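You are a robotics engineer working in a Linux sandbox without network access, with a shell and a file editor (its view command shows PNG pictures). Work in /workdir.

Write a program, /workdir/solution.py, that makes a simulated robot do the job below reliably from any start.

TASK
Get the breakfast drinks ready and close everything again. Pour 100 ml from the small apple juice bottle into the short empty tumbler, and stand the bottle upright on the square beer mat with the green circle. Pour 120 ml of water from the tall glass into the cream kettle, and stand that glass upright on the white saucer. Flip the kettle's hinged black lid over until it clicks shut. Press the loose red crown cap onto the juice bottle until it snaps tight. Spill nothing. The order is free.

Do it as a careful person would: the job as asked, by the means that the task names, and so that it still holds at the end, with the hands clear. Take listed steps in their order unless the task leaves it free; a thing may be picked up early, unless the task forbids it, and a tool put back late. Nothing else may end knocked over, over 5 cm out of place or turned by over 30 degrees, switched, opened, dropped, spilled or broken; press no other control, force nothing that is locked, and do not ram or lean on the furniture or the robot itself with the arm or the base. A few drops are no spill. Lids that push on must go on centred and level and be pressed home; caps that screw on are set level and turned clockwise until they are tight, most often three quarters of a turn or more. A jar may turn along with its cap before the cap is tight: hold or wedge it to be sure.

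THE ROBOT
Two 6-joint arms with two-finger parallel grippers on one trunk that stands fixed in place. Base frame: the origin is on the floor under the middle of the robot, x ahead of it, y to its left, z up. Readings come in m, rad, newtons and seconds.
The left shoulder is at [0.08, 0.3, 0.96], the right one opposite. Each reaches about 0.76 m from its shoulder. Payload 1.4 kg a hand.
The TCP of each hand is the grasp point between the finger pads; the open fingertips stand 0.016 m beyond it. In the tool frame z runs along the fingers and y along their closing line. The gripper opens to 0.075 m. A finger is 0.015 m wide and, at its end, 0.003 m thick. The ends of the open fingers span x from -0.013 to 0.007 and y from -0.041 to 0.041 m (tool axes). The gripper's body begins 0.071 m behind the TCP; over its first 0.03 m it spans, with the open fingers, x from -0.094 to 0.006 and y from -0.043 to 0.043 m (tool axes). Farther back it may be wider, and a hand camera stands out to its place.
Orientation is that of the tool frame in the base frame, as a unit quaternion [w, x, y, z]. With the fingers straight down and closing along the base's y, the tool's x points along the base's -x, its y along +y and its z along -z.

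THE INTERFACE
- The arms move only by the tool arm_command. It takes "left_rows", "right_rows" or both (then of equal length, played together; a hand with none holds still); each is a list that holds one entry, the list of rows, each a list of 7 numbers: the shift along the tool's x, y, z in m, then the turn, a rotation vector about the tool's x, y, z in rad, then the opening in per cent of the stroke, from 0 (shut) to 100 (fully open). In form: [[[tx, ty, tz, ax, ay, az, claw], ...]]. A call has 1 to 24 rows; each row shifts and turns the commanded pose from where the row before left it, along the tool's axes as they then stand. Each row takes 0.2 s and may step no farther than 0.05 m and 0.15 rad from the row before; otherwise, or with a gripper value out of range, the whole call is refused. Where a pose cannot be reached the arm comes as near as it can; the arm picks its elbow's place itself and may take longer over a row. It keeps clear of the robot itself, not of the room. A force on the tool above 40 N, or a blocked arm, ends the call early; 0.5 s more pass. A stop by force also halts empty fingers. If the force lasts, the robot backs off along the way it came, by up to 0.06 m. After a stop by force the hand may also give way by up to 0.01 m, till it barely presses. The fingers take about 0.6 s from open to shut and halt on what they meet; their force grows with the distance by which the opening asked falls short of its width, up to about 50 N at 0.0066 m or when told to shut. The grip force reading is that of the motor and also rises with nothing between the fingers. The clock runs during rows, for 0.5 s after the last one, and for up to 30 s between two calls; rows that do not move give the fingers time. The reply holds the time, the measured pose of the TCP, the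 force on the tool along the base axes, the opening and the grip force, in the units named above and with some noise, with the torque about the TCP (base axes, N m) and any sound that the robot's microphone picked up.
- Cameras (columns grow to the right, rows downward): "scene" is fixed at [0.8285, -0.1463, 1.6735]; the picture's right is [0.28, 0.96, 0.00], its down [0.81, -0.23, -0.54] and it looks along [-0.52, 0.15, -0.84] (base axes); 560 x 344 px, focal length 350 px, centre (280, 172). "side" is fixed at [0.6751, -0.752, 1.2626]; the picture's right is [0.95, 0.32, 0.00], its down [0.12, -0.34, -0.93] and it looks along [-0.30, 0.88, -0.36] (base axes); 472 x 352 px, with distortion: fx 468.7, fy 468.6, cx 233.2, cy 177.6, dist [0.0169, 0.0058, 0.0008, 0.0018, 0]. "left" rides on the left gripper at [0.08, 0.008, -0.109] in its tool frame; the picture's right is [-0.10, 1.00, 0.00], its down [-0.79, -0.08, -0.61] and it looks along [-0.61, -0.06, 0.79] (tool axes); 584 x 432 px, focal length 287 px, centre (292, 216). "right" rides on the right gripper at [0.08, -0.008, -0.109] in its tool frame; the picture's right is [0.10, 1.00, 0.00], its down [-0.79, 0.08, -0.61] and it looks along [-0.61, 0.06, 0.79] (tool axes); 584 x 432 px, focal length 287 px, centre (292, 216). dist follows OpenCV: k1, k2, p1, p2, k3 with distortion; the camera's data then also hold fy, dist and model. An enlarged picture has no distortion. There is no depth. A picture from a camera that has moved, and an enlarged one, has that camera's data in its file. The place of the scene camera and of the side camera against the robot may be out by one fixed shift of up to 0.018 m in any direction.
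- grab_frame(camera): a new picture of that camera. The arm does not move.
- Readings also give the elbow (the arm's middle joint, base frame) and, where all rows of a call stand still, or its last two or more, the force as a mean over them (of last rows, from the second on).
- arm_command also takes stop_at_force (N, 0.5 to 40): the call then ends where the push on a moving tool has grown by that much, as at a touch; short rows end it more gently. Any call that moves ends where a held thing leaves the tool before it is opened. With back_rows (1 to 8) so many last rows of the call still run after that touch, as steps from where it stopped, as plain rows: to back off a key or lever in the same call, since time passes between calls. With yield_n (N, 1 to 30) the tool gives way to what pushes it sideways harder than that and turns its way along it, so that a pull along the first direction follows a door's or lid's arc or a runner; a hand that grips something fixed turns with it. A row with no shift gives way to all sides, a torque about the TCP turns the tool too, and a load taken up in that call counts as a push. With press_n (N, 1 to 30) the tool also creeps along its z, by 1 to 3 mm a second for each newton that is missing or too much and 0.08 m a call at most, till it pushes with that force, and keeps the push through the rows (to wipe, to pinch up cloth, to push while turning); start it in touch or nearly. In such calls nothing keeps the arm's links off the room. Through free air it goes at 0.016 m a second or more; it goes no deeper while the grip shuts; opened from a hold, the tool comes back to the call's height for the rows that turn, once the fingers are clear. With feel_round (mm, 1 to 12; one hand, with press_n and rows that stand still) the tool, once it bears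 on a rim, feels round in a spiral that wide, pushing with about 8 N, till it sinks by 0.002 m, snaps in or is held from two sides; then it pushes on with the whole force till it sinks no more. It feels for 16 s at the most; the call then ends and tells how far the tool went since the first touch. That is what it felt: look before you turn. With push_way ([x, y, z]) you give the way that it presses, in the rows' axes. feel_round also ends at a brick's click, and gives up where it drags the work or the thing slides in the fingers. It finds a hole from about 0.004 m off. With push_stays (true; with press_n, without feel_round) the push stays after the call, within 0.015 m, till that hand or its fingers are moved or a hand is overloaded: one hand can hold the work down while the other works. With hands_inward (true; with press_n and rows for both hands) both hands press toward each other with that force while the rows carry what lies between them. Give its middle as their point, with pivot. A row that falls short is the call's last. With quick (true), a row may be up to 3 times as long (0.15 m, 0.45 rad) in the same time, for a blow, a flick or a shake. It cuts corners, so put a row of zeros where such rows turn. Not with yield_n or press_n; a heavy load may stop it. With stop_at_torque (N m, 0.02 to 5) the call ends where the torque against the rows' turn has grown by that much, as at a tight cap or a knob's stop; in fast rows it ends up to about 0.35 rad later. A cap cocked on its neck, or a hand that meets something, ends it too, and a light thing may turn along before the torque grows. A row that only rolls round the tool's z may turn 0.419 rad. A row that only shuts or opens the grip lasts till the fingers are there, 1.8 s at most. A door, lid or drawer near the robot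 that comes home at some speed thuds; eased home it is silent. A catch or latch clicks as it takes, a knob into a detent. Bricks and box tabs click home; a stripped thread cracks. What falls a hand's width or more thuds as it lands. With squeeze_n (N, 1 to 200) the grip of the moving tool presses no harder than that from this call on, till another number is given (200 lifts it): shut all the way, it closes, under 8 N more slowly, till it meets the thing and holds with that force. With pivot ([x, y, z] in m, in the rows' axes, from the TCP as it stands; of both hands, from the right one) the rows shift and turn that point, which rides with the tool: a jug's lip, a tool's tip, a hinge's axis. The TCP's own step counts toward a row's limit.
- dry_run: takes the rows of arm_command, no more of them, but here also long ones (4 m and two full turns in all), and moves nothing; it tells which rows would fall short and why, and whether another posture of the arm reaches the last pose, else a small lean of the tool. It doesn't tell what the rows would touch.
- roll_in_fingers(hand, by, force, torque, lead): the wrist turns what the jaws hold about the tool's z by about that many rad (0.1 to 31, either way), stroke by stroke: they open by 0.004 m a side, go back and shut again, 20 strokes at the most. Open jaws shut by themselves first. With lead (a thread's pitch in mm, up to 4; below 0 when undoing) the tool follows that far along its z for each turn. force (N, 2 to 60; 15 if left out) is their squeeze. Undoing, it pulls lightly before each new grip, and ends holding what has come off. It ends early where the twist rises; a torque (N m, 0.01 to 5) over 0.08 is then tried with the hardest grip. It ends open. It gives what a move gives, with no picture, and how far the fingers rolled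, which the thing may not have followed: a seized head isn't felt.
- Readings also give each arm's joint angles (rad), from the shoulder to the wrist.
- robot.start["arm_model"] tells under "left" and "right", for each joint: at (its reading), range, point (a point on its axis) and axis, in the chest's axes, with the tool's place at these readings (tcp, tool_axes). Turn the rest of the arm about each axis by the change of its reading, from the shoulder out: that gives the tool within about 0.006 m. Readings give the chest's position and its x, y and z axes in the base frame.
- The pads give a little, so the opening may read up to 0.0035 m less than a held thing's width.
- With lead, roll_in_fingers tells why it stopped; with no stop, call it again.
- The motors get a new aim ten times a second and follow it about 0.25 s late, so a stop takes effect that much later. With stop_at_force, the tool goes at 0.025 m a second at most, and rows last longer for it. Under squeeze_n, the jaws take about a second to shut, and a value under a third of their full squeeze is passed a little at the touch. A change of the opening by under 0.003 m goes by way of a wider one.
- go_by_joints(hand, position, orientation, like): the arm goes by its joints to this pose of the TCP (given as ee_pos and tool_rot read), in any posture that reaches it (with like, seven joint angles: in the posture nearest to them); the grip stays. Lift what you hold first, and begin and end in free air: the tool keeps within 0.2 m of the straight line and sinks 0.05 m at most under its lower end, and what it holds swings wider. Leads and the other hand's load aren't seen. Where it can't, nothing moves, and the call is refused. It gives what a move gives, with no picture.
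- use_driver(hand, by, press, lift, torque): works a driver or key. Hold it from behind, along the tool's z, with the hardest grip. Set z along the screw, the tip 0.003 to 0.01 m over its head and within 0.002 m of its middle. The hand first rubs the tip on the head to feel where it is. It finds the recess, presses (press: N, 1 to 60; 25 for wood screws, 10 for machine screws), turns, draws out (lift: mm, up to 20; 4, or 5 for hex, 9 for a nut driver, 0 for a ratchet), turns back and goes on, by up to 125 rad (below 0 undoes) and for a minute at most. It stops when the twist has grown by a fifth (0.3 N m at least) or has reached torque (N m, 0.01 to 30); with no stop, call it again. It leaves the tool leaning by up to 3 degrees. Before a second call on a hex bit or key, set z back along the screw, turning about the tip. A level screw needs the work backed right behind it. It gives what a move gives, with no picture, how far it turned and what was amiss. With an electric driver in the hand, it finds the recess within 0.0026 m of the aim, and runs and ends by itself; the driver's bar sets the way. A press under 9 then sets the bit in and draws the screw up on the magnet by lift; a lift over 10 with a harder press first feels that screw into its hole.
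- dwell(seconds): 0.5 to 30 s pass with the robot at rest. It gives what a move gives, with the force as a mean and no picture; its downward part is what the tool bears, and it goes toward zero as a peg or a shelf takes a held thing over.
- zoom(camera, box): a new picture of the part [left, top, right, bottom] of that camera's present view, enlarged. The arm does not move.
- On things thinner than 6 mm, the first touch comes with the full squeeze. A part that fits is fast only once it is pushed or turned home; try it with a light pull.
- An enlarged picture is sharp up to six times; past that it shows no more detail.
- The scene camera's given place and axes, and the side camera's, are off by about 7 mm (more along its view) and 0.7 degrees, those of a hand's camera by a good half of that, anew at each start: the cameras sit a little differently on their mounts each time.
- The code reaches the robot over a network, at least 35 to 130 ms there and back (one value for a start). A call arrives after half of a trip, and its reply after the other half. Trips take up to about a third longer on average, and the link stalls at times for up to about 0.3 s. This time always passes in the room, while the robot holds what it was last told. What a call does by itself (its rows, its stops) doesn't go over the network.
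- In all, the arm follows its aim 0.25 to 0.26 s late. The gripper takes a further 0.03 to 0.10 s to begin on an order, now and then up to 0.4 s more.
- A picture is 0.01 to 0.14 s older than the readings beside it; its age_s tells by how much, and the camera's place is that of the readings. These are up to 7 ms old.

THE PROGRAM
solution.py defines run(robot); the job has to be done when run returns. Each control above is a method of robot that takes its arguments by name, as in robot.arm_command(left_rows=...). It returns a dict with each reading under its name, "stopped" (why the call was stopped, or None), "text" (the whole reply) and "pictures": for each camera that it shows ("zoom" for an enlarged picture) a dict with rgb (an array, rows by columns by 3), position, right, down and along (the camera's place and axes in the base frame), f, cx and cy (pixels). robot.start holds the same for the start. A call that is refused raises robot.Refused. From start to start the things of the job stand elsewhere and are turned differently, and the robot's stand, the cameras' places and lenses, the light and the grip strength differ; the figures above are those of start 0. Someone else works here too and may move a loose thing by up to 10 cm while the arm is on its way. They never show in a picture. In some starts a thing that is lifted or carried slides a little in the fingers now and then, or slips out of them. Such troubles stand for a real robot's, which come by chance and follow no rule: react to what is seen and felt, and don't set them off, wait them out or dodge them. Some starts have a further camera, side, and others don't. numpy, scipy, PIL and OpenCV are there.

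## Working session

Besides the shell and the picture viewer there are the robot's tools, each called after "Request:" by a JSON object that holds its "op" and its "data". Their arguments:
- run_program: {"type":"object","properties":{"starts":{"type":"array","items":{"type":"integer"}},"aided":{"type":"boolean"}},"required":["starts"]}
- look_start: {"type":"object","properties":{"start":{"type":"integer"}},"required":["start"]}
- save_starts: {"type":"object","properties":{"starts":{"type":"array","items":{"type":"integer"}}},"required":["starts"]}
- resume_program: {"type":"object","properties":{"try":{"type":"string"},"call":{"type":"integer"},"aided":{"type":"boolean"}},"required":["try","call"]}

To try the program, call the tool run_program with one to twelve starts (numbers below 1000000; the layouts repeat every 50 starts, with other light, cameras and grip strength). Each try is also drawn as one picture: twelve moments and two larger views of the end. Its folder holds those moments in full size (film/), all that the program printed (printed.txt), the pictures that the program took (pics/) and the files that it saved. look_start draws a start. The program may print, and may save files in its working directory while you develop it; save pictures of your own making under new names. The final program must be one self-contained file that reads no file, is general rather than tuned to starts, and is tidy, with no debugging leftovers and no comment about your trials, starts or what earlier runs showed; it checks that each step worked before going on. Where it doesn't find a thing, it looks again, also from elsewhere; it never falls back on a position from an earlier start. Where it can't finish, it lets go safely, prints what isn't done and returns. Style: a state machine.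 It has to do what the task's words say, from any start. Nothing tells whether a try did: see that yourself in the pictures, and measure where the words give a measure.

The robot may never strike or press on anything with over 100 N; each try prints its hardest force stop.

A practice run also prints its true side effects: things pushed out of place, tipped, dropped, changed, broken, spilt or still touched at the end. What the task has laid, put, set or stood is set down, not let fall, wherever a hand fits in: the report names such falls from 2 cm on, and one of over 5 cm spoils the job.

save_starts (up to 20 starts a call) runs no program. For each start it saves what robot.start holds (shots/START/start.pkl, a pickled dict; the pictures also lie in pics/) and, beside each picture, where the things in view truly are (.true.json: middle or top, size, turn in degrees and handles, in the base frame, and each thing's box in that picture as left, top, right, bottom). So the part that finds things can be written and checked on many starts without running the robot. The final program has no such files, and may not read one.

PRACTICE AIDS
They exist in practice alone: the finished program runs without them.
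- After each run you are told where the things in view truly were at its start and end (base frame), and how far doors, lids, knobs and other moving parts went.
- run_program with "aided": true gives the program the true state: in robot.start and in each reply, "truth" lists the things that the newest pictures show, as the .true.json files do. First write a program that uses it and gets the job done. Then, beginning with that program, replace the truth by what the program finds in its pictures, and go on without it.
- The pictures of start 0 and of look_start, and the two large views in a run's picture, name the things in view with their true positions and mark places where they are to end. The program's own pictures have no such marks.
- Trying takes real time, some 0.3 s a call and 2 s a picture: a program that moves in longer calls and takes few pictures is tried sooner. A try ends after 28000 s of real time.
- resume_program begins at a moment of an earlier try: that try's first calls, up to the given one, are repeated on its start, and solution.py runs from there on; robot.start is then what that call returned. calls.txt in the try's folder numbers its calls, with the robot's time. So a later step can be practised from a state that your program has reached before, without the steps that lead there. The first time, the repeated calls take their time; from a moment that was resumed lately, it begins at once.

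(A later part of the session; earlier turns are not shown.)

```bash
cd /workdir && cat src/f_finding.py src/g_table.py
```

```text
# ---------------------------------------------------------------------------------------------------------------
# Finding the things, and finding out from them where the cameras and the hands truly are.
# ---------------------------------------------------------------------------------------------------------------

ARM_SPREAD = np.r_[rad([0.6, 0.6, 0.6, 2, 2, 3]), [0.002] * 3, 0.0035, 0.0035, 0.005, rad([0.35] * 3)]
SCENE_SPREAD = np.r_[0.011, 0.011, 0.015, rad([0.6] * 3)]
PIVOT = 0.07 * UP


class Rig:
    """The true arms and camera mounts; the values tell in standard deviations how they differ from the reported ones."""

    def __init__(self, home, values=np.zeros(36)):
        self.home, self.values, self.chains = home, values, {}
        mounts = {"scene": values[30:] * SCENE_SPREAD}
        for hand, part in zip(SIDE, values[:30].reshape(2, 15) * ARM_SPREAD):
            shift = (Chain(hand).tool(home[hand]) - Chain(hand, part[:6]).tool(home[hand]))[:3, 3]
            self.chains[hand], mounts[hand] = Chain(hand, part[:6], shift + part[6:9]), part[9:]
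        self.mounts = {name: pose(mount[:3], rot(mount[3:])) for name, mount in mounts.items()}

    def place(self, views):
        for name, mount in self.mounts.items():
            group = [view for view in views if view.name == name]
            if name in SIDE and group:
                for view, tool in zip(group, self.chains[name].tool(np.array([view.joints for view in group]))):
                    view.camera = tool @ view.on_tool @ mount
            else:
                for view in group:
                    view.camera = view.given @ mount


def calibrate(rig, things, sightings):
    """The rig and the things' poses that explain the sightings best, and the share of the sightings that they do explain.

    A sighting holds a view, a thing's name, a point on that thing, the pixel where it shows and that pixel's doubt.
    """
    names, views = sorted({sighting[1] for sighting in sightings}), list({sighting[0]: 0 for sighting in sightings})
    seen_in, seen, points, pixels, doubts = zip(*sightings)
    index = np.array([names.index(name) for name in seen])
    points = np.array([apply(things[name], [point])[0] for name, point in zip(seen, points)])
    centres, focals = np.array([view.centre for view in seen_in]), np.array([[view.focal] for view in seen_in])

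    def shifts(values):
        return np.pad(values[36:].reshape(-1, 2) * 0.03, ((0, 0), (0, 1)))

    def misses(values):
        Rig(rig.home, values[:36]).place(views)
        cameras = np.array([view.camera for view in seen_in])
        local = ((points + shifts(values)[index] - cameras[:, :3, 3])[:, None] @ cameras[:, :3, :3])[:, 0]
        return (centres + focals * local[:, :2] / local[:, 2:] - pixels) / np.array(doubts)[:, None]

    values = np.r_[rig.values, np.zeros(2 * len(names))]
    for tolerance in (40, 20, 10, 5, 3, 3, 2, 2):
        miss = misses(values)
        slopes = np.array([(misses(values + 1e-4 * step) - miss).ravel() / 1e-4 for step in np.eye(len(values))])
        trusted = slopes * np.repeat(1 / (1 + (miss ** 2).sum(1) / tolerance ** 2) ** 2, 2)
        values -= np.linalg.solve(trusted @ slopes.T + np.eye(len(values)), trusted @ miss.ravel() + values)
    fitting = np.mean(np.linalg.norm(misses(values), axis=1) < 3)
    moved = {name: shifted(things[name], shift) for name, shift in zip(names, shifts(values))}
    return Rig(rig.home, values[:36]), {**things, **moved}, fitting


def grid(reach, step):
    axes = [np.arange(-round(r / step), round(r / step) + 1) * step for r in reach]
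    return np.stack(np.meshgrid(*axes), -1).reshape(-1, len(reach))


def fit(views, edges_of, frame, reach, blockers=NO_BALLS, finest=0.0006):
    """The pose near a frame that suits the views best, its edges' mean agreement, and how many views' worth showed.

    reach: how far to search along and about the frame's axes; turns count as arcs at the distance of PIVOT.
    """
    reach = np.array(reach, float)
    for step in [step for step in (0.007, 0.002, 0.0006, 0.0002) if finest <= step < reach.max() / 1.5]:
        moves = grid(reach, step)
        frames = frame @ pose(PIVOT + moves[:, :3], rot(moves[:, 3:] / PIVOT[2])) @ pose(-PIVOT)
        total = np.zeros((2, len(frames)))
        for view in views:
            edge_map = EdgeMap(view, frame[:3, 3], 0.4 * step, blockers)
            for part in np.array_split(np.arange(len(frames)), len(frames) // 800 + 1):
                points, tangents, weights = edges_of(frames[part], view.camera[:3, 3], 18 if len(frames) > 3000 else 48)
                total[:, part] += np.array(edge_map.agreement(points, tangents, weights)) / weights.shape[-1]
        best = total[0].argmax()
        frame, (score, seen), reach = frames[best], total[:, best], np.minimum(reach, 1.3 * step)
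    return frame, score / max(seen, 0.3), seen


def match(edge_map, name, frame, reach):
    """The shift in pixels, within reach, by which a thing's outline suits a view best; the agreement and the share in sight."""
    edges, scale = outline(name, frame, edge_map.view.camera[:3, 3], 48), edge_map.view.scale(frame[:3, 3])
    step = 0.7 * max(1.0, 0.0007 * scale)
    shifts = grid([reach * scale] * 2, step)
    for _ in range(2):
        scores, seen = np.array(edge_map.agreement(*edges, shifts[:, None])) / max(edges[2].sum(), 1)
        shift, score, share = shifts[scores.argmax()], scores.max(), seen[scores.argmax()]
        shifts = shift + grid([step] * 2, step / 7)
    return shift, score, share


def image_shift(edge_map, name, frame, reach):
    """By how many pixels a thing's outline lies off in a view, or None if it does not show well within reach."""
    shift, score, share = match(edge_map, name, frame, reach)
    return shift if share > 0.5 and score > 0.35 * share else None


def presence(name, frame, views, blockers):
    """The summed agreement and share in sight of a thing's outline, where each view may be off by its camera's error."""
    return sum((np.array(match(EdgeMap(view, frame[:3, 3], 0.0007, blockers), name, frame, 0.008 if view.name in SIDE else 0.005)[1:])
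                for view in views), np.zeros(2))


def sightings_of(name, frame, views, blockers):
    middle = UP * (VESSELS[name].height * 0.6 if name in VESSELS else DISCS[name][1])
    place = apply(frame, [middle])[0]
    for view in views:
        if view.inside(view.project(place)):
            shift = image_shift(EdgeMap(view, place, 0.0007, blockers), name, frame, 0.006 if view.name in SIDE else 0.02)
            if shift is not None:
                yield view, name, middle, view.project(place) + shift, max(0.5, 0.0008 * view.scale(place))


def read_volume(name, frame, views, span, blockers):
    """The millilitres in an upright vessel by the outline of the liquid's surface, or None if that does not show well."""
    vessel = VESSELS[name]
    levels = np.arange(vessel.inner[0, 0] + 0.004, vessel.height - 0.012, 0.00025)
    levels = levels[(vessel.volume(levels) > span[0]) & (vessel.volume(levels) < span[1])]
    ring, tangents, weights = circle(1, 0, np.arange(72) * np.pi / 36)
    points = apply(frame, levels[:, None] * UP)[:, None] + vessel.bore(levels)[:, None, None] * ring
    scores, seen = np.zeros((2, len(levels)))
    for view in views:
        edge_map = EdgeMap(view, frame[:3, 3], 0.0004, blockers)
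        shift = image_shift(edge_map, name, frame, 0.01)
        if shift is not None:
            scores, seen = (scores, seen) + np.array(edge_map.agreement(points, tangents, weights, shift)) / len(ring)
    best = scores.argmax()
    rival = scores[np.abs(levels - levels[best]) > 0.004].max(initial=0)
    say('      level', name, dump('level', name=name, views=views, frame=frame, span=span, blockers=blockers), [v.name for v in views], '%.4f %.1f ml q %.2f seen %.2f rival %.2f' % (levels[best], vessel.volume(levels[best]), scores[best] / max(seen[best], 0.01), seen[best], rival / max(scores[best], 0.01)))
    if seen[best] > 0.5 and scores[best] > max(0.45 * seen[best], 1.2 * rival):
        return float(vessel.volume(levels[best]))
    return None


# ---------------------------------------------------------------------------------------------------------------
# What the robot knows of the table, and the looks by which it keeps that knowledge true.
# ---------------------------------------------------------------------------------------------------------------

SURVEY = {"left": rad([[34, 22, 80, 76, -58, -91], [1, 26, 63, 74, -38, -108], [-12, -12, 103, 74, -35, -51],
                       [-16, -8, 98, 73, 20, 41], [-31, 5, 76, 73, 8, 104]]),
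          "right": rad([[15, 17, 54, 74, -4, -78], [38, 22, 45, 76, -8, -75], [77, -3, 110, 76, -31, -53],
                        [18, 9, 82, 78, 49, 17], [14, 19, 63, 74, 44, 107]])}
TABLE_MIDDLE, TABLE_REACH = np.array([0.52, 0.06, TABLE_Z]), (0.34, 0.44)
STRAY = 0.1
SLIDES, SWINGS = np.array([0, 0.025]), rad(np.arange(-16, 17, 2))
MOST_SLIDE, MOST_SWING = 0.018, rad(12)
EXTENTS = {"kettle": (0.14, 0.19), "bottle": (0.095, 0.11), "glass": (0.075, 0.1), "tumbler": (0.044, 0.08),
           "saucer": (0, 0.09), "mat": (0, 0.08), "cap": (0, 0.06)}


class Table:
    """things: the poses of all that stands on the table; doubted: the things that may have been moved since."""

    def __init__(self, robot, arms):
        self.robot, self.arms = robot, arms
        self.rig = Rig({hand: arm.motors for hand, arm in arms.items()})
        self.lenses = {camera: self.view_of(camera, robot.start["pictures"][camera]) for camera in self.rig.mounts}
        self.things, self.doubted, self.lid_angle, self.far = {}, set(), LID_OPEN, 0.0

    def place(self, name):
        return self.things[name][:3, 3]

    def seat(self, stand):
        return self.place(stand) + SEAT_HEIGHTS[stand] * UP

    def pose_of(self, name):
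        held = [arm.tool @ arm.grip for arm in self.arms.values() if arm.held == name]
        return held[0] if held else self.things[name]

    def note(self, name, frame):
        self.things[name], self.far = frame, max(self.far, frame[0, 3] + 0.07)
        self.doubted.discard(name)

    def space(self, hand, without=()):
        posts = []
        for name in sorted(set(self.things) - set(without)):
            own = posts_of(name, self.things[name], None if "lid" in without else self.lid_angle)
            posts += [[x, y, radius + STRAY * (name in self.doubted), *rest] for x, y, radius, *rest in own]
        other = self.arms["left" if hand == "right" else "right"]
        balls = np.column_stack(other.chain.balls(other.joints, np.vstack([ROUGH_HAND, other.load()[:6]])))
        return Space(self.arms[hand].chain, posts + [[x, y, 0, z, z, r + 0.02] for x, y, z, r in balls], self.far)

    def travel(self, arm, goal, without=()):
        path = self.space(arm.hand, without).route(arm.goal, goal, arm.balls(), arm.load())
        if path is None:
            raise Trouble(f"no free way for the {arm.hand} hand")
        arm.reset_trim()
        arm.follow(path, *((0.14, 0.5) if arm.held in VESSELS else (0.2, 0.68)))

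    def park(self, arm):
        if not arm.parked:
            self.travel(arm, arm.chain.tool(PARKED[arm.hand]))

    def view_of(self, camera, picture):
        view = View(camera, picture)
        if camera in SIDE:
            view.joints, view.on_tool = self.arms[camera].joints, np.linalg.inv(self.arms[camera].reading) @ view.given
        view.robot_balls = np.vstack([arm.body(NO_BALLS) for arm in self.arms.values()])
        self.rig.place([view])
        return view

    def whole_view(self, camera):
        return self.view_of(camera, self.robot.grab_frame(camera=camera)["pictures"][camera])

    def views_round(self, cameras, place, radius):
        """Enlarged pictures of a ball, from those of the cameras that have it in sight."""
        views = []
        for camera in cameras:
            lens = self.lenses[camera]
            lens.joints = self.arms[camera].joints if camera in SIDE else None
            self.rig.place([lens])
            pixel, half = lens.project(place), max(radius * lens.scale(place), 20)
            if lens.inside(pixel, -0.3 * half) and lens.local(place)[2] > 0.05:
                box = np.clip([pixel - half, pixel + half], 0, lens.size).round().astype(int).ravel().tolist()
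                views.append(self.view_of(camera, self.robot.zoom(camera=camera, box=box)["pictures"]["zoom"]))
        return views

    def close_views(self, name, cameras):
        height, radius = EXTENTS[name]
        return self.views_round(cameras, apply(self.pose_of(name), [height * UP])[0], radius)

    def cameras(self):
        return ["scene"] + [hand for hand, arm in self.arms.items() if not arm.parked]

    def blockers(self, name):
        """Balls that cover the other vessels, whose edges are not to be taken for those of this thing."""
        blockers = [NO_BALLS]
        for other in (set(self.things) | {arm.held for arm in self.arms.values()}) & set(VESSELS) - {name} - self.doubted:
            heights = np.linspace(0.015, VESSELS[other].height - 0.015, 6)
            axis = apply(self.pose_of(other), heights[:, None] * UP)
            blockers.append(np.column_stack([axis, VESSELS[other].outer_radius(heights) + 0.002]))
            if other == "kettle":
                blockers.append(np.array(lid_posts(self.things[other], self.lid_angle))[:, [0, 1, 3, 5]] + [0, 0, 0, 0.003])
        return np.vstack(blockers)

    def locate(self, name, views, around, reach):
        blockers = self.blockers(name)
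        if name == "tumbler" and reach[0] > STRAY and "mat" in self.things:
            blockers = np.vstack([blockers, [*self.place("mat"), MAT_CIRCLE + 0.005]])
        frame, agreement, seen = fit(views, partial(outline, name), pose(around), [*reach, 0, 0, 0, 0], blockers)
        if name == "kettle":
            frame = fit(views, partial(fittings, self.lid_angle), frame, [0, 0, 0, 0, 0, np.pi * PIVOT[2]], blockers)[0]
        say('      locate', name, dump('locate', name=name, views=views, around=around, reach=reach, blockers=blockers, lid=self.lid_angle), [v.name for v in views], 'reach', reach[0], 'moved', mm(frame[:3, 3] - around), 'q %.2f seen %.2f' % (agreement, seen), 'err', true_error(name, frame))
        return frame, agreement, seen

    def survey(self, lean):
        """Looks at the table from all round, finds everything and calibrates the cameras and the arms on it."""
        views, sightings, self.things = [self.whole_view("scene")], [], {}
        for hand, arm in self.arms.items():
            for joints in SURVEY[hand] - lean * np.array([0, 1, -0.5, 0, 0, 0]):
                arm.swing_to(joints)
                views.append(self.whole_view(hand))
            arm.swing_to(PARKED[hand])
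        for name, (_, height) in DISCS.items():
            spots = [(view, place) for view, place in ((view, spot_disc(view, name)) for view in views) if place is not None]
            if len(spots) < 2:
                raise Trouble(f"the {name} is not to be seen")
            self.things[name] = pose(min((place for _, place in spots), key=lambda place: sum(
                np.linalg.norm(place - other) for _, other in spots)))
            sightings += [(view, name, height * UP, view.project(place + height * UP), 1.0) for view, place in spots
                          if np.linalg.norm(place - self.place(name)) < 0.12]
        self.rig, self.things, _ = calibrate(self.rig, self.things, sightings)
        self.rig.place(views)
        for name in ("kettle", "glass", "tumbler", "bottle"):
            self.things[name], agreement, seen = self.locate(name, views, TABLE_MIDDLE, TABLE_REACH)
            if agreement < 0.3 or seen < 2:
                raise Trouble(f"the {name} is not to be seen")
        sightings = [sighting for name, frame in self.things.items() for sighting in sightings_of(
            name, frame, views[1:] + self.close_views(name, ["scene"]), self.blockers(name))]
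        self.rig, things, fitting = calibrate(self.rig, self.things, sightings)
        say('   survey fitting %.2f of %d' % (fitting, len(sightings)), {n: true_error(n, f) for n, f in things.items()})
        if fitting < 0.7:
            raise Trouble("the pictures do not agree with each other")
        for name, frame in things.items():
            self.note(name, frame)
        for hand, arm in self.arms.items():
            arm.use(self.rig.chains[hand])

    def post_lookout(self, name, spread, former):
        """Sends an idle hand to look at a thing and at what lies so far round it. Returns that arm, or None."""
        height, _ = EXTENTS[name]
        ring = heading(np.arange(8) * np.pi / 4) * (spread + 0.035)
        points = self.pose_of(name)[:3, 3] + np.vstack([ring + 0.01 * UP, ring + 2 * height * UP])
        options = []
        for arm in [arm for arm in self.arms.values() if arm.parked and not arm.held]:
            blockers = np.vstack([self.blockers(name)] + [other.body(NO_BALLS) for other in self.arms.values() if other is not arm])
            camera = self.lenses[arm.hand].on_tool
            options.append((*plan_lookout(self.space(arm.hand), camera, arm.balls(), points, blockers, former), arm))
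        for tool, merit, arm in sorted(options, key=lambda option: -option[1]):
            say('   lookout', name, arm.hand, 'merit %.2f' % merit, tool[:3, 3])
            former.append((tool @ self.lenses[arm.hand].on_tool)[:3, 3])
            if self.space(arm.hand).route(arm.goal, tool, arm.balls()) is not None:
                self.travel(arm, tool)
                return arm
        return None

    def confirm(self, name, needed=True):
        """Makes sure of where a thing stands, unless it is hidden and not needed. Tells whether it has been moved."""
        known = self.place(name)
        if name not in self.doubted:
            views, blockers = self.close_views(name, self.cameras() if needed else ["scene"]), self.blockers(name)
            here, seen = presence(name, pose(known), views, blockers)
            elsewhere, _ = presence(name, self.locate(name, views, known, (0.035, 0.035))[0], views, blockers)
            say('      presence', name, 'q %.2f seen %.2f ratio %.2f' % (here / max(seen, 0.01), seen, here / max(elsewhere, 0.01)))
            if (seen > 0.4 and here > max(0.3 * seen, 0.9 * elsewhere)) or (seen < 0.7 and not needed):
                return False
        self.seek(name)
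        return np.linalg.norm(self.place(name) - known) > 0.005

    def seek(self, name):
        """Finds a thing that may have been moved, from as many sides as that takes."""
        self.doubted.add(name)
        height, radius = EXTENTS[name]
        views, former = self.views_round(self.cameras(), self.place(name) + height * UP, radius + STRAY), []
        for reach in (1.3 * STRAY, 1.3 * STRAY, 3 * STRAY):
            lookout = self.post_lookout(name, reach / 2, former)
            views += [self.whole_view(lookout.hand)] if lookout else []
            frame, agreement, _ = self.locate(name, views, self.place(name), (reach, reach))
            if agreement > 0.25:
                close = self.views_round(self.cameras(), frame[:3, 3] + height * UP, radius) + views
                frame = self.locate(name, close, frame[:3, 3], (0.008, 0.008))[0]
                score, seen = presence(name, frame, close, self.blockers(name))
                say('      found', name, 'q %.2f seen %.2f' % (score / max(seen, 0.01), seen))
                if seen > 1.2 and score > (0.55 if name in DISCS else 0.4) * seen:
                    self.note(name, frame)
            if lookout:
                self.park(lookout)
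            if name not in self.doubted:
                return
        raise Trouble(f"the {name} is not to be found")

    def review(self, needed=()):
        """Checks what is needed next and what a hand could knock over. Tells whether anything has been moved."""
        return any([self.confirm(name, name in needed) for name in list(self.things)
                    if name in needed or name in VESSELS or name in self.doubted])

    def gauge(self, name, span, lookouts=0):
        """The millilitres in a vessel, from the scene camera and up to so many further places; None if unreadable."""
        frame, former = self.pose_of(name), []
        views = self.close_views(name, ["scene"])
        volume = read_volume(name, frame, views, span, self.blockers(name))
        for _ in range(lookouts):
            lookout = self.post_lookout(name, 0, former) if volume is None else None
            if lookout:
                views += self.close_views(name, [lookout.hand])
                volume = read_volume(name, frame, views, span, self.blockers(name))
                self.park(lookout)
        return volume

    def check_grip(self, arm):
        """Looks whether an upright vessel has swung or slid in the fingers; the arm's own error only shifts the picture."""
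        name, place = arm.held, self.pose_of(arm.held)[:3, 3]
        say('      hand', dump('hand', name=name, views=[self.whole_view(arm.hand)], first=arm.tool @ arm.first_grip, tool=arm.tool, width=arm.width))
        swings, slides = (values.ravel() for values in np.meshgrid(SWINGS, SLIDES))
        grips = pose(axes=rot_about(1, swings)) @ arm.first_grip @ pose(-slides[:, None] * UP)
        shifts = grid([0.006, 0.006], 0.0015)[:, None, None]
        oddness = 800 * (shifts ** 2).sum((-1, -2)) + 0.34 * np.abs(swings) + 3 * slides
        for view in self.close_views(name, ["scene"]):
            edges, edge_map = outline(name, arm.tool @ grips, view.camera[:3, 3], 48), EdgeMap(view, place, 0.0008, self.blockers(name))
            scores, seen = np.array(edge_map.agreement(*edges, shifts * view.scale(place))) / edges[2].shape[-1]
            best = np.unravel_index((scores - oddness).argmax(), scores.shape)
            say('      grip', name, dump('grip', name=name, views=[view], held=self.pose_of(name), first=arm.tool @ arm.first_grip, tool=arm.tool, blockers=self.blockers(name)), 'swing %.0f slide %.0f' % (np.degrees(swings[best[1]]), 1e3 * slides[best[1]]), 'q %.2f seen %.2f' % (scores[best] / max(seen[best], 0.01), seen[best]), 'err', true_error(name, arm.tool @ grips[best[1]], True))
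            if seen[best] > 0.5 and scores[best] > 0.4 * seen[best]:
                arm.grip = grips[best[1]]
                if slides[best[1]] >= MOST_SLIDE or abs(swings[best[1]]) >= MOST_SWING:
                    arm.report_slip()
```

```bash
cd /workdir && sed -n 1,260p src/h_job.py
```

```text
# ---------------------------------------------------------------------------------------------------------------
# The job, as a state machine: each state does one step, checks it and returns the next state.
# ---------------------------------------------------------------------------------------------------------------

SHORTFALL, OFF_CENTRE = 5.5, 0.012
MOST_PULSES, MOST_TROUBLES = 6, 6
PRESSES = (2, 4, 6, 8, 10, 12, 14, 16)
CAP_NUDGES = (0.0, 0.0, 0.001, -0.001)
NEEDS = {"bottle": "survey", "glass": "survey", "cap": "bottle", "lid": "glass"}


@dataclass
class Drink:
    """One pour of the job. It is made in brisk pulses, which do not dribble, with a look at the level after each."""

    vessel: str
    receiver: str
    stand: str
    amount: float
    first_pulse: float
    ready_tilt: float
    most_tilt: float
    content: float = None
    poured: float = 0.0
    pulses: int = 0
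    peak: float = None
    tilt_error: float = 0.0

    @property
    def unmeasured(self):
        return self.peak is not None

    @property
    def wanting(self):
        return self.amount - self.poured > SHORTFALL and self.pulses < MOST_PULSES

    @property
    def weight(self):
        return EMPTY_WEIGHTS[self.vessel] + 0.0098 * (self.content - self.poured)

    def tilts(self, peak):
        """The tilt at the end of each row of a pulse."""
        return np.interp(np.arange(1, 22), [0, 4, 16, 21], [self.ready_tilt, peak, peak, self.ready_tilt - Pour.LOWERING])

    def outflow(self, peak, error):
        """The millilitres that have run out at the end of each row of a pulse."""
        tilts = np.interp(np.arange(0.125, 21, 0.25), np.arange(22), np.r_[self.ready_tilt, self.tilts(peak)])
        return VESSELS[self.vessel].poured(self.content - self.poured, tilts + error, ROW_TIME / 4)[3::4]

    def next_peak(self):
        wanted = (self.amount if self.pulses else self.first_pulse) - self.poured
        peaks = np.linspace(self.ready_tilt, self.most_tilt, 30)
        return np.interp(wanted, [self.outflow(peak, self.tilt_error)[-1] for peak in peaks], peaks)

    def learn(self, poured):
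        """Takes in what a look showed to have been poured in all, and the error of the tilt that explains it."""
        errors = self.tilt_error + rad(np.linspace(-3, 3, 13))
        error = np.interp(poured - self.poured, [self.outflow(self.peak, error)[-1] for error in errors], errors)
        self.tilt_error += (error - self.tilt_error) * (0.8 if self.pulses == 1 else 0.35)
        self.poured, self.peak = poured, None


class Job:
    def __init__(self, robot):
        self.arms = {hand: Arm(robot, hand) for hand in SIDE}
        self.table = Table(robot, self.arms)
        self.drinks = {"bottle": Drink("bottle", "tumbler", "mat", 100, 72, rad(69), rad(96)),
                       "glass": Drink("glass", "kettle", "saucer", 120, 90, rad(54), rad(85))}
        self.to_do, self.part, self.troubles = ["survey", "bottle", "cap", "glass", "lid"], "survey", Counter()
        self.arm, self.presses = self.arms["left"], 0
        self.drink = self.pour = self.source = self.mouth = None

    def run(self):
        state = self.withdraw
        while state:
            say('STATE', state.__name__, self.part, 't', LAST.get('time'))
            try:
                state = state()
            except (Trouble, ValueError, self.table.robot.Refused) as trouble:
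                say('TROUBLE', repr(trouble), __import__('traceback').format_exc() if isinstance(trouble, ValueError) else '')
                print(f"Trouble with the {self.part}: {trouble}")
                self.troubles[self.part] += 1
                state = self.recover if self.troubles[self.part] <= MOST_TROUBLES + 2 else self.finish

    def done(self):
        """Ticks off the present part. Once a drink has been closed, its vessel is to be looked at a last time."""
        self.to_do.remove(self.part)
        if NEEDS.get(self.part) in self.drinks:
            self.to_do.append(NEEDS[self.part])
        return self.clear_hands

    def withdraw(self):
        for arm in self.arms.values():
            arm.opening = 0.0
            arm.follow([shifted(arm.goal, [-0.08, 0, 0.1]), arm.chain.tool(PARKED[arm.hand])])
            arm.hop(arm.goal)
        return self.survey

    def survey(self):
        self.table.survey(rad(3) * (self.troubles["survey"] % 3))
        for name, drink in self.drinks.items():
            drink.content = self.table.gauge(name, (drink.amount, np.inf), lookouts=2)
            if drink.content is None:
                raise Trouble(f"the level in the {name} is not to be seen")
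        self.order_parts()
        return self.done()

    def order_parts(self):
        """Begins with the drink after which both have more room."""
        table, merits = self.table, {}
        things = dict(table.things)
        for first, second in (("bottle", "glass"), ("glass", "bottle")):
            merit = plan_transfer(table, self.drinks[first])[0]
            table.things[first] = pose(table.seat(self.drinks[first].stand))
            table.lid_angle = 0.0 if first == "glass" else LID_OPEN
            both = [merit, plan_transfer(table, self.drinks[second])[0]]
            say('   order', first, mm(both))
            merits[first] = min(both) + 0.2 * sum(both)
            table.things, table.lid_angle = dict(things), LID_OPEN
        if merits["glass"] > merits["bottle"]:
            self.to_do = ["survey", "glass", "lid", "bottle", "cap"]

    def clear_hands(self):
        for arm in self.arms.values():
            way_out, arm.way_out = arm.way_out, None
            if way_out is not None:
                arm.follow([shifted(arm.goal, way_out)], speed=0.07)
        for arm in self.arms.values():
            self.table.park(arm)
        return self.choose

    def choose(self):
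        """Takes the next part that can be done; one that keeps giving trouble waits for the others."""
        parts = [part for part in self.to_do if NEEDS.get(part) not in self.to_do and self.troubles[part] < MOST_TROUBLES]
        if not parts:
            return self.finish
        self.part = min(parts, key=lambda part: self.troubles[part] // 3)
        return {"survey": self.survey, "cap": self.take_cap, "lid": self.shut_lid}.get(self.part, self.check_drink)

    def reach_for(self, name, tool, away, opening):
        """Brings the open hand nearly to a grip on a thing, looking at it before and after. Tells whether it is still there."""
        arm, table = self.arm, self.table
        arm.opening = opening
        table.travel(arm, shifted(tool, away))
        arm.settle(0.003, 1)
        if table.confirm(name):
            return False
        arm.way_out = away
        arm.follow([shifted(tool, 0.15 * away)], speed=0.07)
        arm.settle()
        return not table.confirm(name)

    def grasp(self, name, grip):
        """Shuts the fingers on a standing thing, which that brings into the middle between them."""
        arm, opening = self.arm, self.arm.opening
        arm.open_to(0.0)
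        say('   grasp', name, 'width', arm.width, 'tool err', mm(arm.tool[:3, 3] - arm.goal[:3, 3]))
        if abs(arm.width - GRIP_WIDTHS[name]) > 0.005:
            arm.open_to(opening)
            self.table.doubted.add(name)
            raise Trouble(f"the fingers did not close on the {name}")
        self.source = self.table.things.pop(name)[:3, 3]
        grip = np.linalg.inv(arm.tool) @ pose(self.source, rot_about(2, bearing((arm.tool @ grip)[:3, 0])))
        grip[1, 3] = -grip[1, 2] * (0.08 if name in VESSELS else 0.0)
        arm.hold(name, grip)

    def set_down(self, place):
        """Lowers what the hand holds onto a place till that bears it, and lets go."""
        arm = self.arm
        tool = standing_tools(place, arm.grip, bearing((arm.goal @ arm.grip)[:3, 0]))
        for height in (0.04, 0.025, 0.01):
            arm.hop(shifted(tool, height * UP))
        if arm.borne > 0.7 * arm.weight:
            arm.settle(0.003)
        for share in (0.6, 0.5, 0.0):
            arm.hop(shifted(tool, -0.002 * UP), share * arm.weight)
        say('   down: tool err', mm(arm.tool[:3, 3] - tool[:3, 3]), 'true err', true_error(arm.held, arm.tool @ arm.grip, True))
        self.let_go(place[2])

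    def let_go(self, height):
        arm, name = self.arm, self.arm.held
        self.table.note(name, pose([*(arm.tool @ arm.grip)[:2, 3], height]))
        arm.held = None
        arm.open_to(STROKE if name in VESSELS else CAP_OPENING)
        arm.relax()

    def check_drink(self):
        """A drink is done when enough has been poured and its vessel stands in the middle of its stand."""
        table = self.table
        drink = self.drink = self.drinks[self.part]
        table.review([drink.vessel])
        if drink.unmeasured:
            self.measure(lookouts=3)
        if drink.unmeasured:
            raise Trouble("the level is not to be seen")
        off_centre = np.linalg.norm((table.place(drink.vessel) - table.place(drink.stand))[:2])
        say('   standing off by', mm([off_centre]), 'true', true_error(drink.vessel, table.things[drink.stand]))
        return self.take_vessel if drink.wanting or off_centre > OFF_CENTRE else self.done()

    def take_vessel(self):
        table, drink, name = self.table, self.drink, self.part
        if drink.wanting:
            table.confirm(drink.receiver)
        merit, hand, grip = plan_transfer(table, drink)
        say('   plan', name, hand, mm([merit]), mm(np.linalg.inv(grip)[:3, 3]), 'pitch %.0f' % np.degrees(np.arcsin(-grip[2, 2])))
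        if merit < LEAST_MERIT:
            raise Trouble(f"no room to handle the {name}")
        self.arm, self.pour = self.arms[hand], None
        tool, away, _ = plan_stand(table.space(hand, [name]), name, table.place(name), grip)
        if not self.reach_for(name, tool, away, STROKE):
            return self.clear_hands
        self.arm.follow([tool], speed=0.03)
        self.arm.settle()
        self.grasp(name, grip)
        say('      ref', dump('ref', name=name, views=[table.whole_view(hand)], held=table.pose_of(name), tool=self.arm.tool, width=self.arm.width))
        return self.lift_vessel

    def lift_vessel(self):
        arm, weight, standing = self.arm, self.drink.weight, self.arm.goal
        arm.reset_trim()
        arm.hop(standing, weight / 2)
        for height in (0.005, 0.02, 0.04, HOVER):
            arm.hop(shifted(standing, height * UP), weight)
            say('      lift', height, 'borne %.1f of %.1f' % (arm.borne, weight), 'tool err', mm(arm.tool[:3, 3] - arm.goal[:3, 3]), 'true err', true_error(arm.held, arm.tool @ arm.grip, True))
            if arm.borne < weight / 2:
                arm.report_slip()
        self.table.check_grip(arm)
        arm.way_out = None
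        return self.carry_to_receiver if self.drink.wanting else self.carry_to_stand

    def pouring_tools(self, tilts):
        return self.pour.vessel_pose(np.asarray(tilts, float)) @ np.linalg.inv(self.arm.grip)

    def tilt_between(self, first, last):
        self.arm.follow(self.pouring_tools(np.linspace(first, last, 12)), speed=0.1, spin=0.4)

    def carry_to_receiver(self):
        arm, table, drink = self.arm, self.table, self.drink
        table.review()
        self.pour = plan_pour(table.space(arm.hand), drink, table.place(drink.receiver), arm.grip, self.pour)
        say('   pour plan', mm([self.pour.merit]), 'way/turn', np.degrees([self.pour.way, self.pour.turn]).round(), mm([self.pour.gap, self.pour.short, self.pour.aside]))
        if self.pour.merit < 2 * LEAST_MERIT:
            raise Trouble(f"no room to pour into the {drink.receiver}")
        table.travel(arm, self.pouring_tools([0])[0])
        return self.pour_pulse

    def pour_pulse(self):
        arm, table, drink = self.arm, self.table, self.drink
        raised = drink.ready_tilt - Pour.LOWERING
        if table.confirm(drink.receiver):
            return self.carry_to_receiver
        self.tilt_between(0, raised)
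        try:
            if not table.confirm(drink.receiver, needed=False):
                self.tip(raised)
        finally:
            self.tilt_between(raised, 0)
        former_grip = arm.grip
```

```bash
cd /workdir && sed -n 260,500p src/h_job.py; cat src/dev.py src/ref.py
```

```text
        former_grip = arm.grip
        table.check_grip(arm)
        if drink.unmeasured:
            drink.peak = np.arccos((self.pour.vessel_pose(drink.peak) @ np.linalg.inv(former_grip) @ arm.grip)[2, 2])
            self.measure(lookouts=0)
        return self.carry_to_stand if drink.unmeasured or not drink.wanting else self.carry_to_receiver

    def tip(self, raised):
        arm, drink = self.arm, self.drink
        for tool in self.pouring_tools(np.linspace(raised, drink.ready_tilt, 4)[1:]):
            arm.hop(tool)
        say('   before ready: tool err', mm(arm.tool[:3, 3] - arm.goal[:3, 3]), 'tilt miss %.2f' % np.degrees(np.arccos((arm.tool @ arm.grip)[2, 2]) - drink.ready_tilt))
        arm.settle(0.0, 1)
        arm.settle(0.005, 2)
        say('   ready: tool err', mm(arm.tool[:3, 3] - arm.goal[:3, 3]), 'tilt miss %.2f' % np.degrees(np.arccos((arm.tool @ arm.grip)[2, 2]) - drink.ready_tilt), 'true err', true_error(drink.vessel, self.table.pose_of(drink.vessel), True))
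        say('      hand', dump('hand', name=drink.vessel, views=[self.table.whole_view(arm.hand)], first=arm.tool @ arm.first_grip, tool=arm.tool, width=arm.width))
        drink.peak, drink.pulses = drink.next_peak(), drink.pulses + 1
        outflow = drink.outflow(drink.peak, drink.tilt_error)
        say('   PULSE', drink.vessel, 'peak %.2f error %.2f expect %.1f from %.1f' % (np.degrees(drink.peak), np.degrees(drink.tilt_error), outflow[-1], drink.content - drink.poured))
        arm.send(arm.aims_for(self.pouring_tools(drink.tilts(drink.peak)), arm.weight - 0.0098 * outflow))

    def measure(self, lookouts):
        """Reads how much has been poured: juice in the tumbler; water by what is left, as the kettle is opaque."""
        drink = self.drink
        expected = drink.poured + drink.outflow(drink.peak, drink.tilt_error)[-1]
        span = np.array([max(drink.poured - 10, expected - 55), expected + 55])
        self.arm.rest(1.0)
        if drink.receiver == "tumbler":
            poured = self.table.gauge(drink.receiver, span, lookouts)
        else:
            left = self.table.gauge(drink.vessel, drink.content - span[::-1], lookouts)
            poured = None if left is None else drink.content - left
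        if poured is not None:
            drink.learn(poured)
            say('   POURED', drink.vessel, '%.1f (expected %.1f) error now %.2f' % (poured, expected, np.degrees(drink.tilt_error)))

    def hover_over(self, place, without=(), least_merit=-np.inf):
        """Carries the vessel to above a place from which the hand can get away."""
        arm, table = self.arm, self.table
        tool, way_out, merit = plan_stand(table.space(arm.hand, without), arm.held, place, arm.grip)
        say('   stand plan', mm([merit]))
        if merit < least_merit:
            raise Trouble(f"no room to set the {arm.held} down")
        table.travel(arm, shifted(tool, HOVER * UP))
        arm.way_out = way_out

    def carry_to_stand(self):
        arm, table, drink = self.arm, self.table, self.drink
        table.review()
        self.hover_over(table.seat(drink.stand), [drink.stand], 2 * LEAST_MERIT)
        table.check_grip(arm)
        if drink.unmeasured:
            self.measure(lookouts=2)
        if drink.wanting and not drink.unmeasured:
            return self.carry_to_receiver
        if table.confirm(drink.stand):
            return self.carry_to_stand
        self.set_down(table.seat(drink.stand))
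        return self.clear_hands

    def take_cap(self):
        table = self.table
        table.review(["cap", "bottle"])
        merit, hand, grip = plan_capping(table)
        say('   cap plan', hand, mm([merit]), 'pitch %.0f' % np.degrees(np.arccos(-grip[2, 2])))
        if merit < 0:
            raise Trouble("no room to handle the cap")
        arm = self.arm = self.arms[hand]
        tool = plan_cap(table.space(hand, ["cap"]), table.place("cap"), grip)[0]
        if not self.reach_for("cap", tool, 0.05 * UP, CAP_OPENING):
            return self.clear_hands
        tool = shifted(tool, self.centre_on_cap())
        arm.follow([tool], speed=0.03)
        self.grasp("cap", grip)
        self.find_cap_in_hand([0.008, 0.005, 0])
        arm.follow([shifted(tool, 0.05 * UP)], speed=0.06)
        arm.way_out, self.presses = None, 0
        return self.carry_cap

    def centre_on_cap(self):
        """Moves the open fingers to over where the hand's own camera shows the cap; returns that shift."""
        arm, table = self.arm, self.table
        frame, agreement, _ = table.locate("cap", table.close_views("cap", [arm.hand]), table.place("cap"), (0.012, 0.012))
        shift = frame[:3, 3] - table.place("cap")
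        if agreement < 0.5 or np.linalg.norm(shift) < 0.004:
            return np.zeros(3)
        table.note("cap", frame)
        arm.follow([shifted(arm.goal, shift)], speed=0.03)
        arm.settle()
        return shift

    def find_cap_in_hand(self, reach):
        arm, held = self.arm, self.table.pose_of("cap")
        views = self.table.views_round([arm.hand], held[:3, 3], 0.035)
        for view in views:
            view.robot_balls = NO_BALLS
        frame, agreement, _ = fit(views, partial(outline, "cap"), held, [*reach, 0, 0, 0], finest=0.0002)
        say('      cap in hand', dump('cap', views=views, held=held, reach=reach, tool=arm.tool, frame=frame), mm((np.linalg.inv(held) @ frame)[:3, 3]), 'q %.2f' % agreement, 'grip', mm((np.linalg.inv(arm.tool) @ frame)[:3, 3]), 'err', true_error('cap', frame, True))
        if agreement < 0.4:
            raise Trouble("the cap does not sit well in the fingers")
        arm.grip = np.linalg.inv(arm.tool) @ frame

    def carry_cap(self):
        arm, table = self.arm, self.table
        mouth = table.place("bottle") + VESSELS["bottle"].height * UP
        tool, merit = plan_cap(table.space(arm.hand, ["bottle"]), mouth, arm.grip)
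        if merit < 0:
            raise Trouble("no room to set the cap on")
        table.travel(arm, shifted(tool, 0.045 * UP))
        arm.settle()
        if table.confirm("bottle"):
            return self.carry_cap
        self.mouth = mouth
        self.find_cap_in_hand([0, 0.002, 0.005])
        return self.aim_cap

    def aim_cap(self):
        """Brings the cap over the mouth. The hand's camera sees both, so its own errors cancel."""
        arm, table = self.arm, self.table
        for height, reach in ((0.032, 0.01), (0.022, 0.003)):
            self.lower_cap(height)
            views = table.views_round([arm.hand], self.mouth, 0.035)
            cap = np.array([[*table.pose_of("cap")[:3, 3] + CAP_HEIGHT / 2 * UP, CAP_RADIUS + 0.001]])
            frame, agreement, seen = fit(views, mouth_ring, pose(self.mouth), [reach, reach, 0, 0, 0, 0], cap, 0.0002)
            say('      mouth', dump('mouth', views=views, before=self.mouth, frame=frame, cap=table.pose_of('cap'), tool=arm.tool), mm(frame[:3, 3] - self.mouth), 'q %.2f seen %.2f' % (agreement, seen), 'err', true_error('bottle', frame), 'cap err', true_error('cap', table.pose_of('cap'), True))
            if agreement < 0.45:
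                table.doubted.add("bottle")
                raise Trouble("the bottle's mouth is not to be seen")
            self.mouth = frame[:3, 3]
        self.mouth = self.mouth + CAP_NUDGES[self.presses] * table.pose_of("cap")[:3, 0]
        for height in (0.014, 0.009, 0.005):
            self.lower_cap(height)
        for _ in range(4):
            if self.lower_cap(0.003) < 0.0005:
                break
        return self.press_cap

    def lower_cap(self, height):
        """Takes the cap to a height over the mouth; returns how far to the side of it that leaves the cap."""
        arm = self.arm
        arm.rebase()
        arm.follow([shifted(arm.goal, self.mouth + height * UP - self.table.pose_of("cap")[:3, 3])], speed=0.02)
        say('      lower', height, 'model', mm(self.table.pose_of('cap')[:3, 3] - self.mouth), 'true cap-mouth', cap_offset())
        return np.linalg.norm((self.table.pose_of("cap")[:3, 3] - self.mouth)[:2])

    def press_cap(self):
        """Presses harder and harder till the cap snaps. If it met the mouth at another height than thought, it was aimed
        amiss; then it is pressed only lightly, and aimed anew with that height."""
        arm, table = self.arm, self.table
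        arm.heard, arm.way_out = "", 0.04 * UP
        self.lower_cap(-0.006)
        touch = table.pose_of("cap")[:3, 3]
        for force in PRESSES:
            arm.follow([arm.goal], weight=-force)
            moved = table.pose_of("cap")[:3, 3] - touch
            say('      press', force, 'model', mm(moved), 'true cap-mouth', cap_offset())
            amiss = force >= 8 and abs(touch[2] - self.mouth[2]) > 0.0012 and moved[2] > -0.003
            if "snap" in arm.heard or amiss or np.linalg.norm(moved[:2]) > 0.006:
                break
        arm.follow([arm.goal], weight=0.0)
        if "snap" in arm.heard:
            arm.held = None
            arm.open_to(CAP_OPENING)
            arm.relax()
            say('   capped', cap_offset())
            return self.done()
        self.mouth, self.presses = np.r_[self.mouth[:2], touch[2]], self.presses + 1
        arm.follow([shifted(arm.goal, 0.048 * UP)], speed=0.04)
        if self.presses == len(CAP_NUDGES):
            raise Trouble("the cap does not snap on")
        self.find_cap_in_hand([0.004, 0.002, 0])
        return self.aim_cap

    def shut_lid(self):
        table = self.table
        table.review(["kettle"])
        kettle = table.things["kettle"]
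        options = [(*plan_lid(table.space(hand, ["lid"]), kettle), arm) for hand, arm in self.arms.items()]
        choice, merit, arm = max(options, key=lambda option: option[1])
        say('   lid plan', arm.hand, mm([o[1] for o in options]))
        if merit < -0.01:
            raise Trouble("no room to shut the lid")
        self.arm, arm.opening = arm, 0.0
        table.travel(arm, lid_stroke(kettle, choice, LID_BEHIND))
        arm.settle(0.003, 1)
        if table.confirm("kettle"):
            return self.clear_hands
        arm.heard, angle = "", LID_BEHIND
        for lower, force in ((rad(40), 0), (rad(15), 0), (0, 0), (0, 4), (0, 10)):
            arm.follow(lid_stroke(kettle, choice[None], np.linspace(angle, lower, 12)), speed=0.06, weight=-force)
            arm.rest()
            angle = lower
            if "click" in arm.heard:
                break
        arm.follow([arm.goal], weight=0.0)
        arm.follow(lid_stroke(kettle, choice[None], np.linspace(angle, rad(70), 8)), speed=0.1)
        if "click" not in arm.heard:
            raise Trouble("the lid did not click")
        table.lid_angle = 0.0
        return self.done()

    def recover(self):
        """Lets go safely of whatever is held, so that its part can be tried again."""
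        arm, table = self.arm, self.table
        if self.troubles[self.part] > MOST_TROUBLES:
            table.doubted.clear()
        if arm.held and arm.slipped and (arm.width < 0.004 or (arm.held in VESSELS and arm.borne < arm.weight / 2)):
            self.let_go(self.source[2])
        elif arm.held in VESSELS:
            if arm.width < arm.first_width - NARROWING:
                heights, radii = VESSELS[arm.held].outer[:1:-1].T
                slide = np.interp(arm.width / 2 + 0.001, radii, heights) - np.linalg.inv(arm.grip)[2, 3]
                arm.grip = arm.grip @ pose(-slide * UP)
            self.put_back()
        elif arm.held:
            arm.follow([shifted(arm.goal, 0.03 * UP)], speed=0.05, weight=0.0)
            table.travel(arm, shifted(plan_cap(table.space(arm.hand), self.source, arm.grip)[0], 0.05 * UP))
            arm.way_out = 0.05 * UP
            self.set_down(self.source)
        return self.clear_hands

    def put_back(self):
        """Stands the vessel where it was taken from, or on its stand if there is no way back."""
        place = self.source
        try:
            self.hover_over(place, least_merit=2 * LEAST_MERIT)
        except Trouble:
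            place = self.table.seat(self.drink.stand)
            self.hover_over(place, [self.drink.stand])
        self.set_down(place)

    def finish(self):
        print("Not done: " + ", ".join(self.to_do) if self.to_do else "All done.")
        for drink in self.drinks.values():
            print(f"Poured {drink.poured:.0f} ml of {drink.amount} ml into the {drink.receiver}.")


def run(robot):
    robot = Rec(robot)
    Job(robot).run()


import pickle,time
LOG=[]
LAST={}
TRUE={}
OUT=open('out.txt','w')
np.set_printoptions(precision=4,suppress=True,linewidth=200)
def say(*a): print('[%d]'%(len(LOG)-1),*a,file=OUT,flush=True)
class Rec:
    def __init__(s,robot): s.r=robot; s.start=robot.start; s.Refused=robot.Refused; s.T=TRUE; s.log('start',{},robot.start,0)
    def log(s,name,kw,rep,dt):
        e={k:v for k,v in rep.items() if k!='pictures'}
        e['pictures']={c:{k:v for k,v in p.items() if k!='rgb'} for c,p in rep.get('pictures',{}).items()}
        LAST.update(e)
        for t in rep.get('truth') or []:
            o=s.T.get(t['name']); s.T[t['name']]=t
            if o and 'centre' in t and np.linalg.norm(np.subtract(o['centre'],t['centre']))>0.004 and t['name'] not in s.carried(): say('   !!! MOVED',t['name'],o['centre'],t['centre'],name)
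        LOG.append((name,kw,e,dt))
        with open('log.pkl','ab') as f: pickle.dump(LOG[-1],f)
        extra=[l for l in rep['text'].split('\n') if not l.startswith(('left','right','chest','time','taken')) and 'its own' not in l]
        if extra or rep.get('stopped'): say('   REPLY',name,rep.get('stopped'),extra)
    def carried(s):
        out=['kettle lid']
        for n in ('bottle','glass','cap'):
            t=s.T.get(NAMES[n])
            if t and any(np.linalg.norm(np.subtract(LAST[h+'_ee_pos'],t['centre']))<0.05 and LAST[h+'_width']<0.065 for h in SIDE): out.append(NAMES[n])
        return out
    def __getattr__(s,name):
        def f(**kw):
            t=time.time(); rep=getattr(s.r,name)(**kw); s.log(name,kw,rep,time.time()-t); return rep
        return f
_init=View.__init__
def _tag(s,name,picture): _init(s,name,picture); s.index=len(LOG)-1
View.__init__=_tag
def dump(kind,**kw):
    kw['views']=[{k:v for k,v in vars(v).items() if k!='rgb'} for v in kw.get('views',[])]
    with open('dump.pkl','ab') as f: pickle.dump(dict(kw,kind=kind,call=len(LOG)-1,truth=dict(TRUE)),f)
    return ''
NAMES={'bottle':'apple juice bottle','tumbler':'whisky tumbler','mat':'beer mat','cap':'crown cap','glass':'highball glass','kettle':'kettle','saucer':'left saucer'}
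def things_of(T):
    out={}
    for n,m in NAMES.items():
        if m not in T: continue
        t=T[m]; p=np.array([*t['centre'][:2],t['foot_top_z'][0]]); y=rad(t['yaw'])
        if n=='kettle': p-=0.0315*heading(y)
        out[n]=pose(p,rot_about(2,y))
    return out
KETTLES={0: [0.508, -0.222], 1: [0.553, -0.143], 2: [0.656, -0.026], 3: [0.544, -0.112], 4: [0.623, -0.1], 5: [0.621, -0.121], 6: [0.632, -0.082], 7: [0.591, -0.15], 8: [0.595, -0.08], 9: [0.672, -0.23], 10: [0.61, -0.106], 11: [0.6, -0.177], 12: [0.631, -0.192], 13: [0.6, -0.09], 14: [0.576, -0.099], 15: [0.679, -0.178], 16: [0.57, -0.066], 17: [0.593, -0.188], 18: [0.629, -0.091], 19: [0.563, -0.166], 20: [0.64, -0.093], 21: [0.63, -0.093], 22: [0.607, -0.122], 23: [0.589, -0.194], 24: [0.499, -0.134], 25: [0.595, -0.126], 26: [0.538, -0.239], 27: [0.576, -0.104], 28: [0.614, -0.167], 29: [0.561, -0.178], 30: [0.601, -0.138], 31: [0.485, -0.142], 32: [0.593, -0.207], 33: [0.702, -0.139], 34: [0.595, -0.095]}
def which_start(T):
    c=np.array(T['kettle']['centre'][:2]); return min(KETTLES,key=lambda s:np.linalg.norm(c-KETTLES[s]))
def mm(v): return (np.array(v,float)*1e3).round(1).tolist()
def true_error(name,frame,full=False):
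    t=TRUE.get(NAMES[name])
    if not t: return None
    h={'kettle':0,'mat':0,'saucer':0,'cap':0.004}.get(name) if name not in ('bottle','glass','tumbler') else VESSELS[name].height/2
    c=np.array(t['centre'],float)-(0.0315*heading(rad(t['yaw'])) if name=='kettle' else 0)
    e=mm(apply(frame,[[0,0,h]])[0]-c); tilt=np.degrees(np.arccos(min(1,frame[2,2])))
    if name=='kettle': return e[:2]+[round(float(np.degrees(wrap(bearing(frame[:3,0])-rad(t['yaw'])))),1)]
    return e+['tilt %.1f/%s'%(tilt,t.get('tilt'))] if full or tilt>0.01 else e[:2]
def cap_offset():
    c,b=TRUE.get('crown cap'),TRUE.get(NAMES['bottle'])
    return c and b and (mm(np.subtract(c['centre'],b['centre'])-[0,0,0.099]),c.get('tilt'),b.get('tilt'))
#END


_finish=Job.finish
def finish(self):
    T=self.table
    for name,d in (('tumbler',self.drinks['bottle']),('glass',self.drinks['glass'])):
        former=[]; views=T.close_views(name,['scene'])
        try:
            for _ in range(2):
                a=T.post_lookout(name,0,former)
                if a: views+=T.close_views(name,[a.hand]); T.park(a)
        except Trouble as t: say('ref trouble',t)
        say('FINAL',name,dump('final',name=name,views=views,frame=T.things[name],blockers=T.blockers(name),content=d.content,poured=d.poured))
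    return _finish(self)
Job.finish=finish
```

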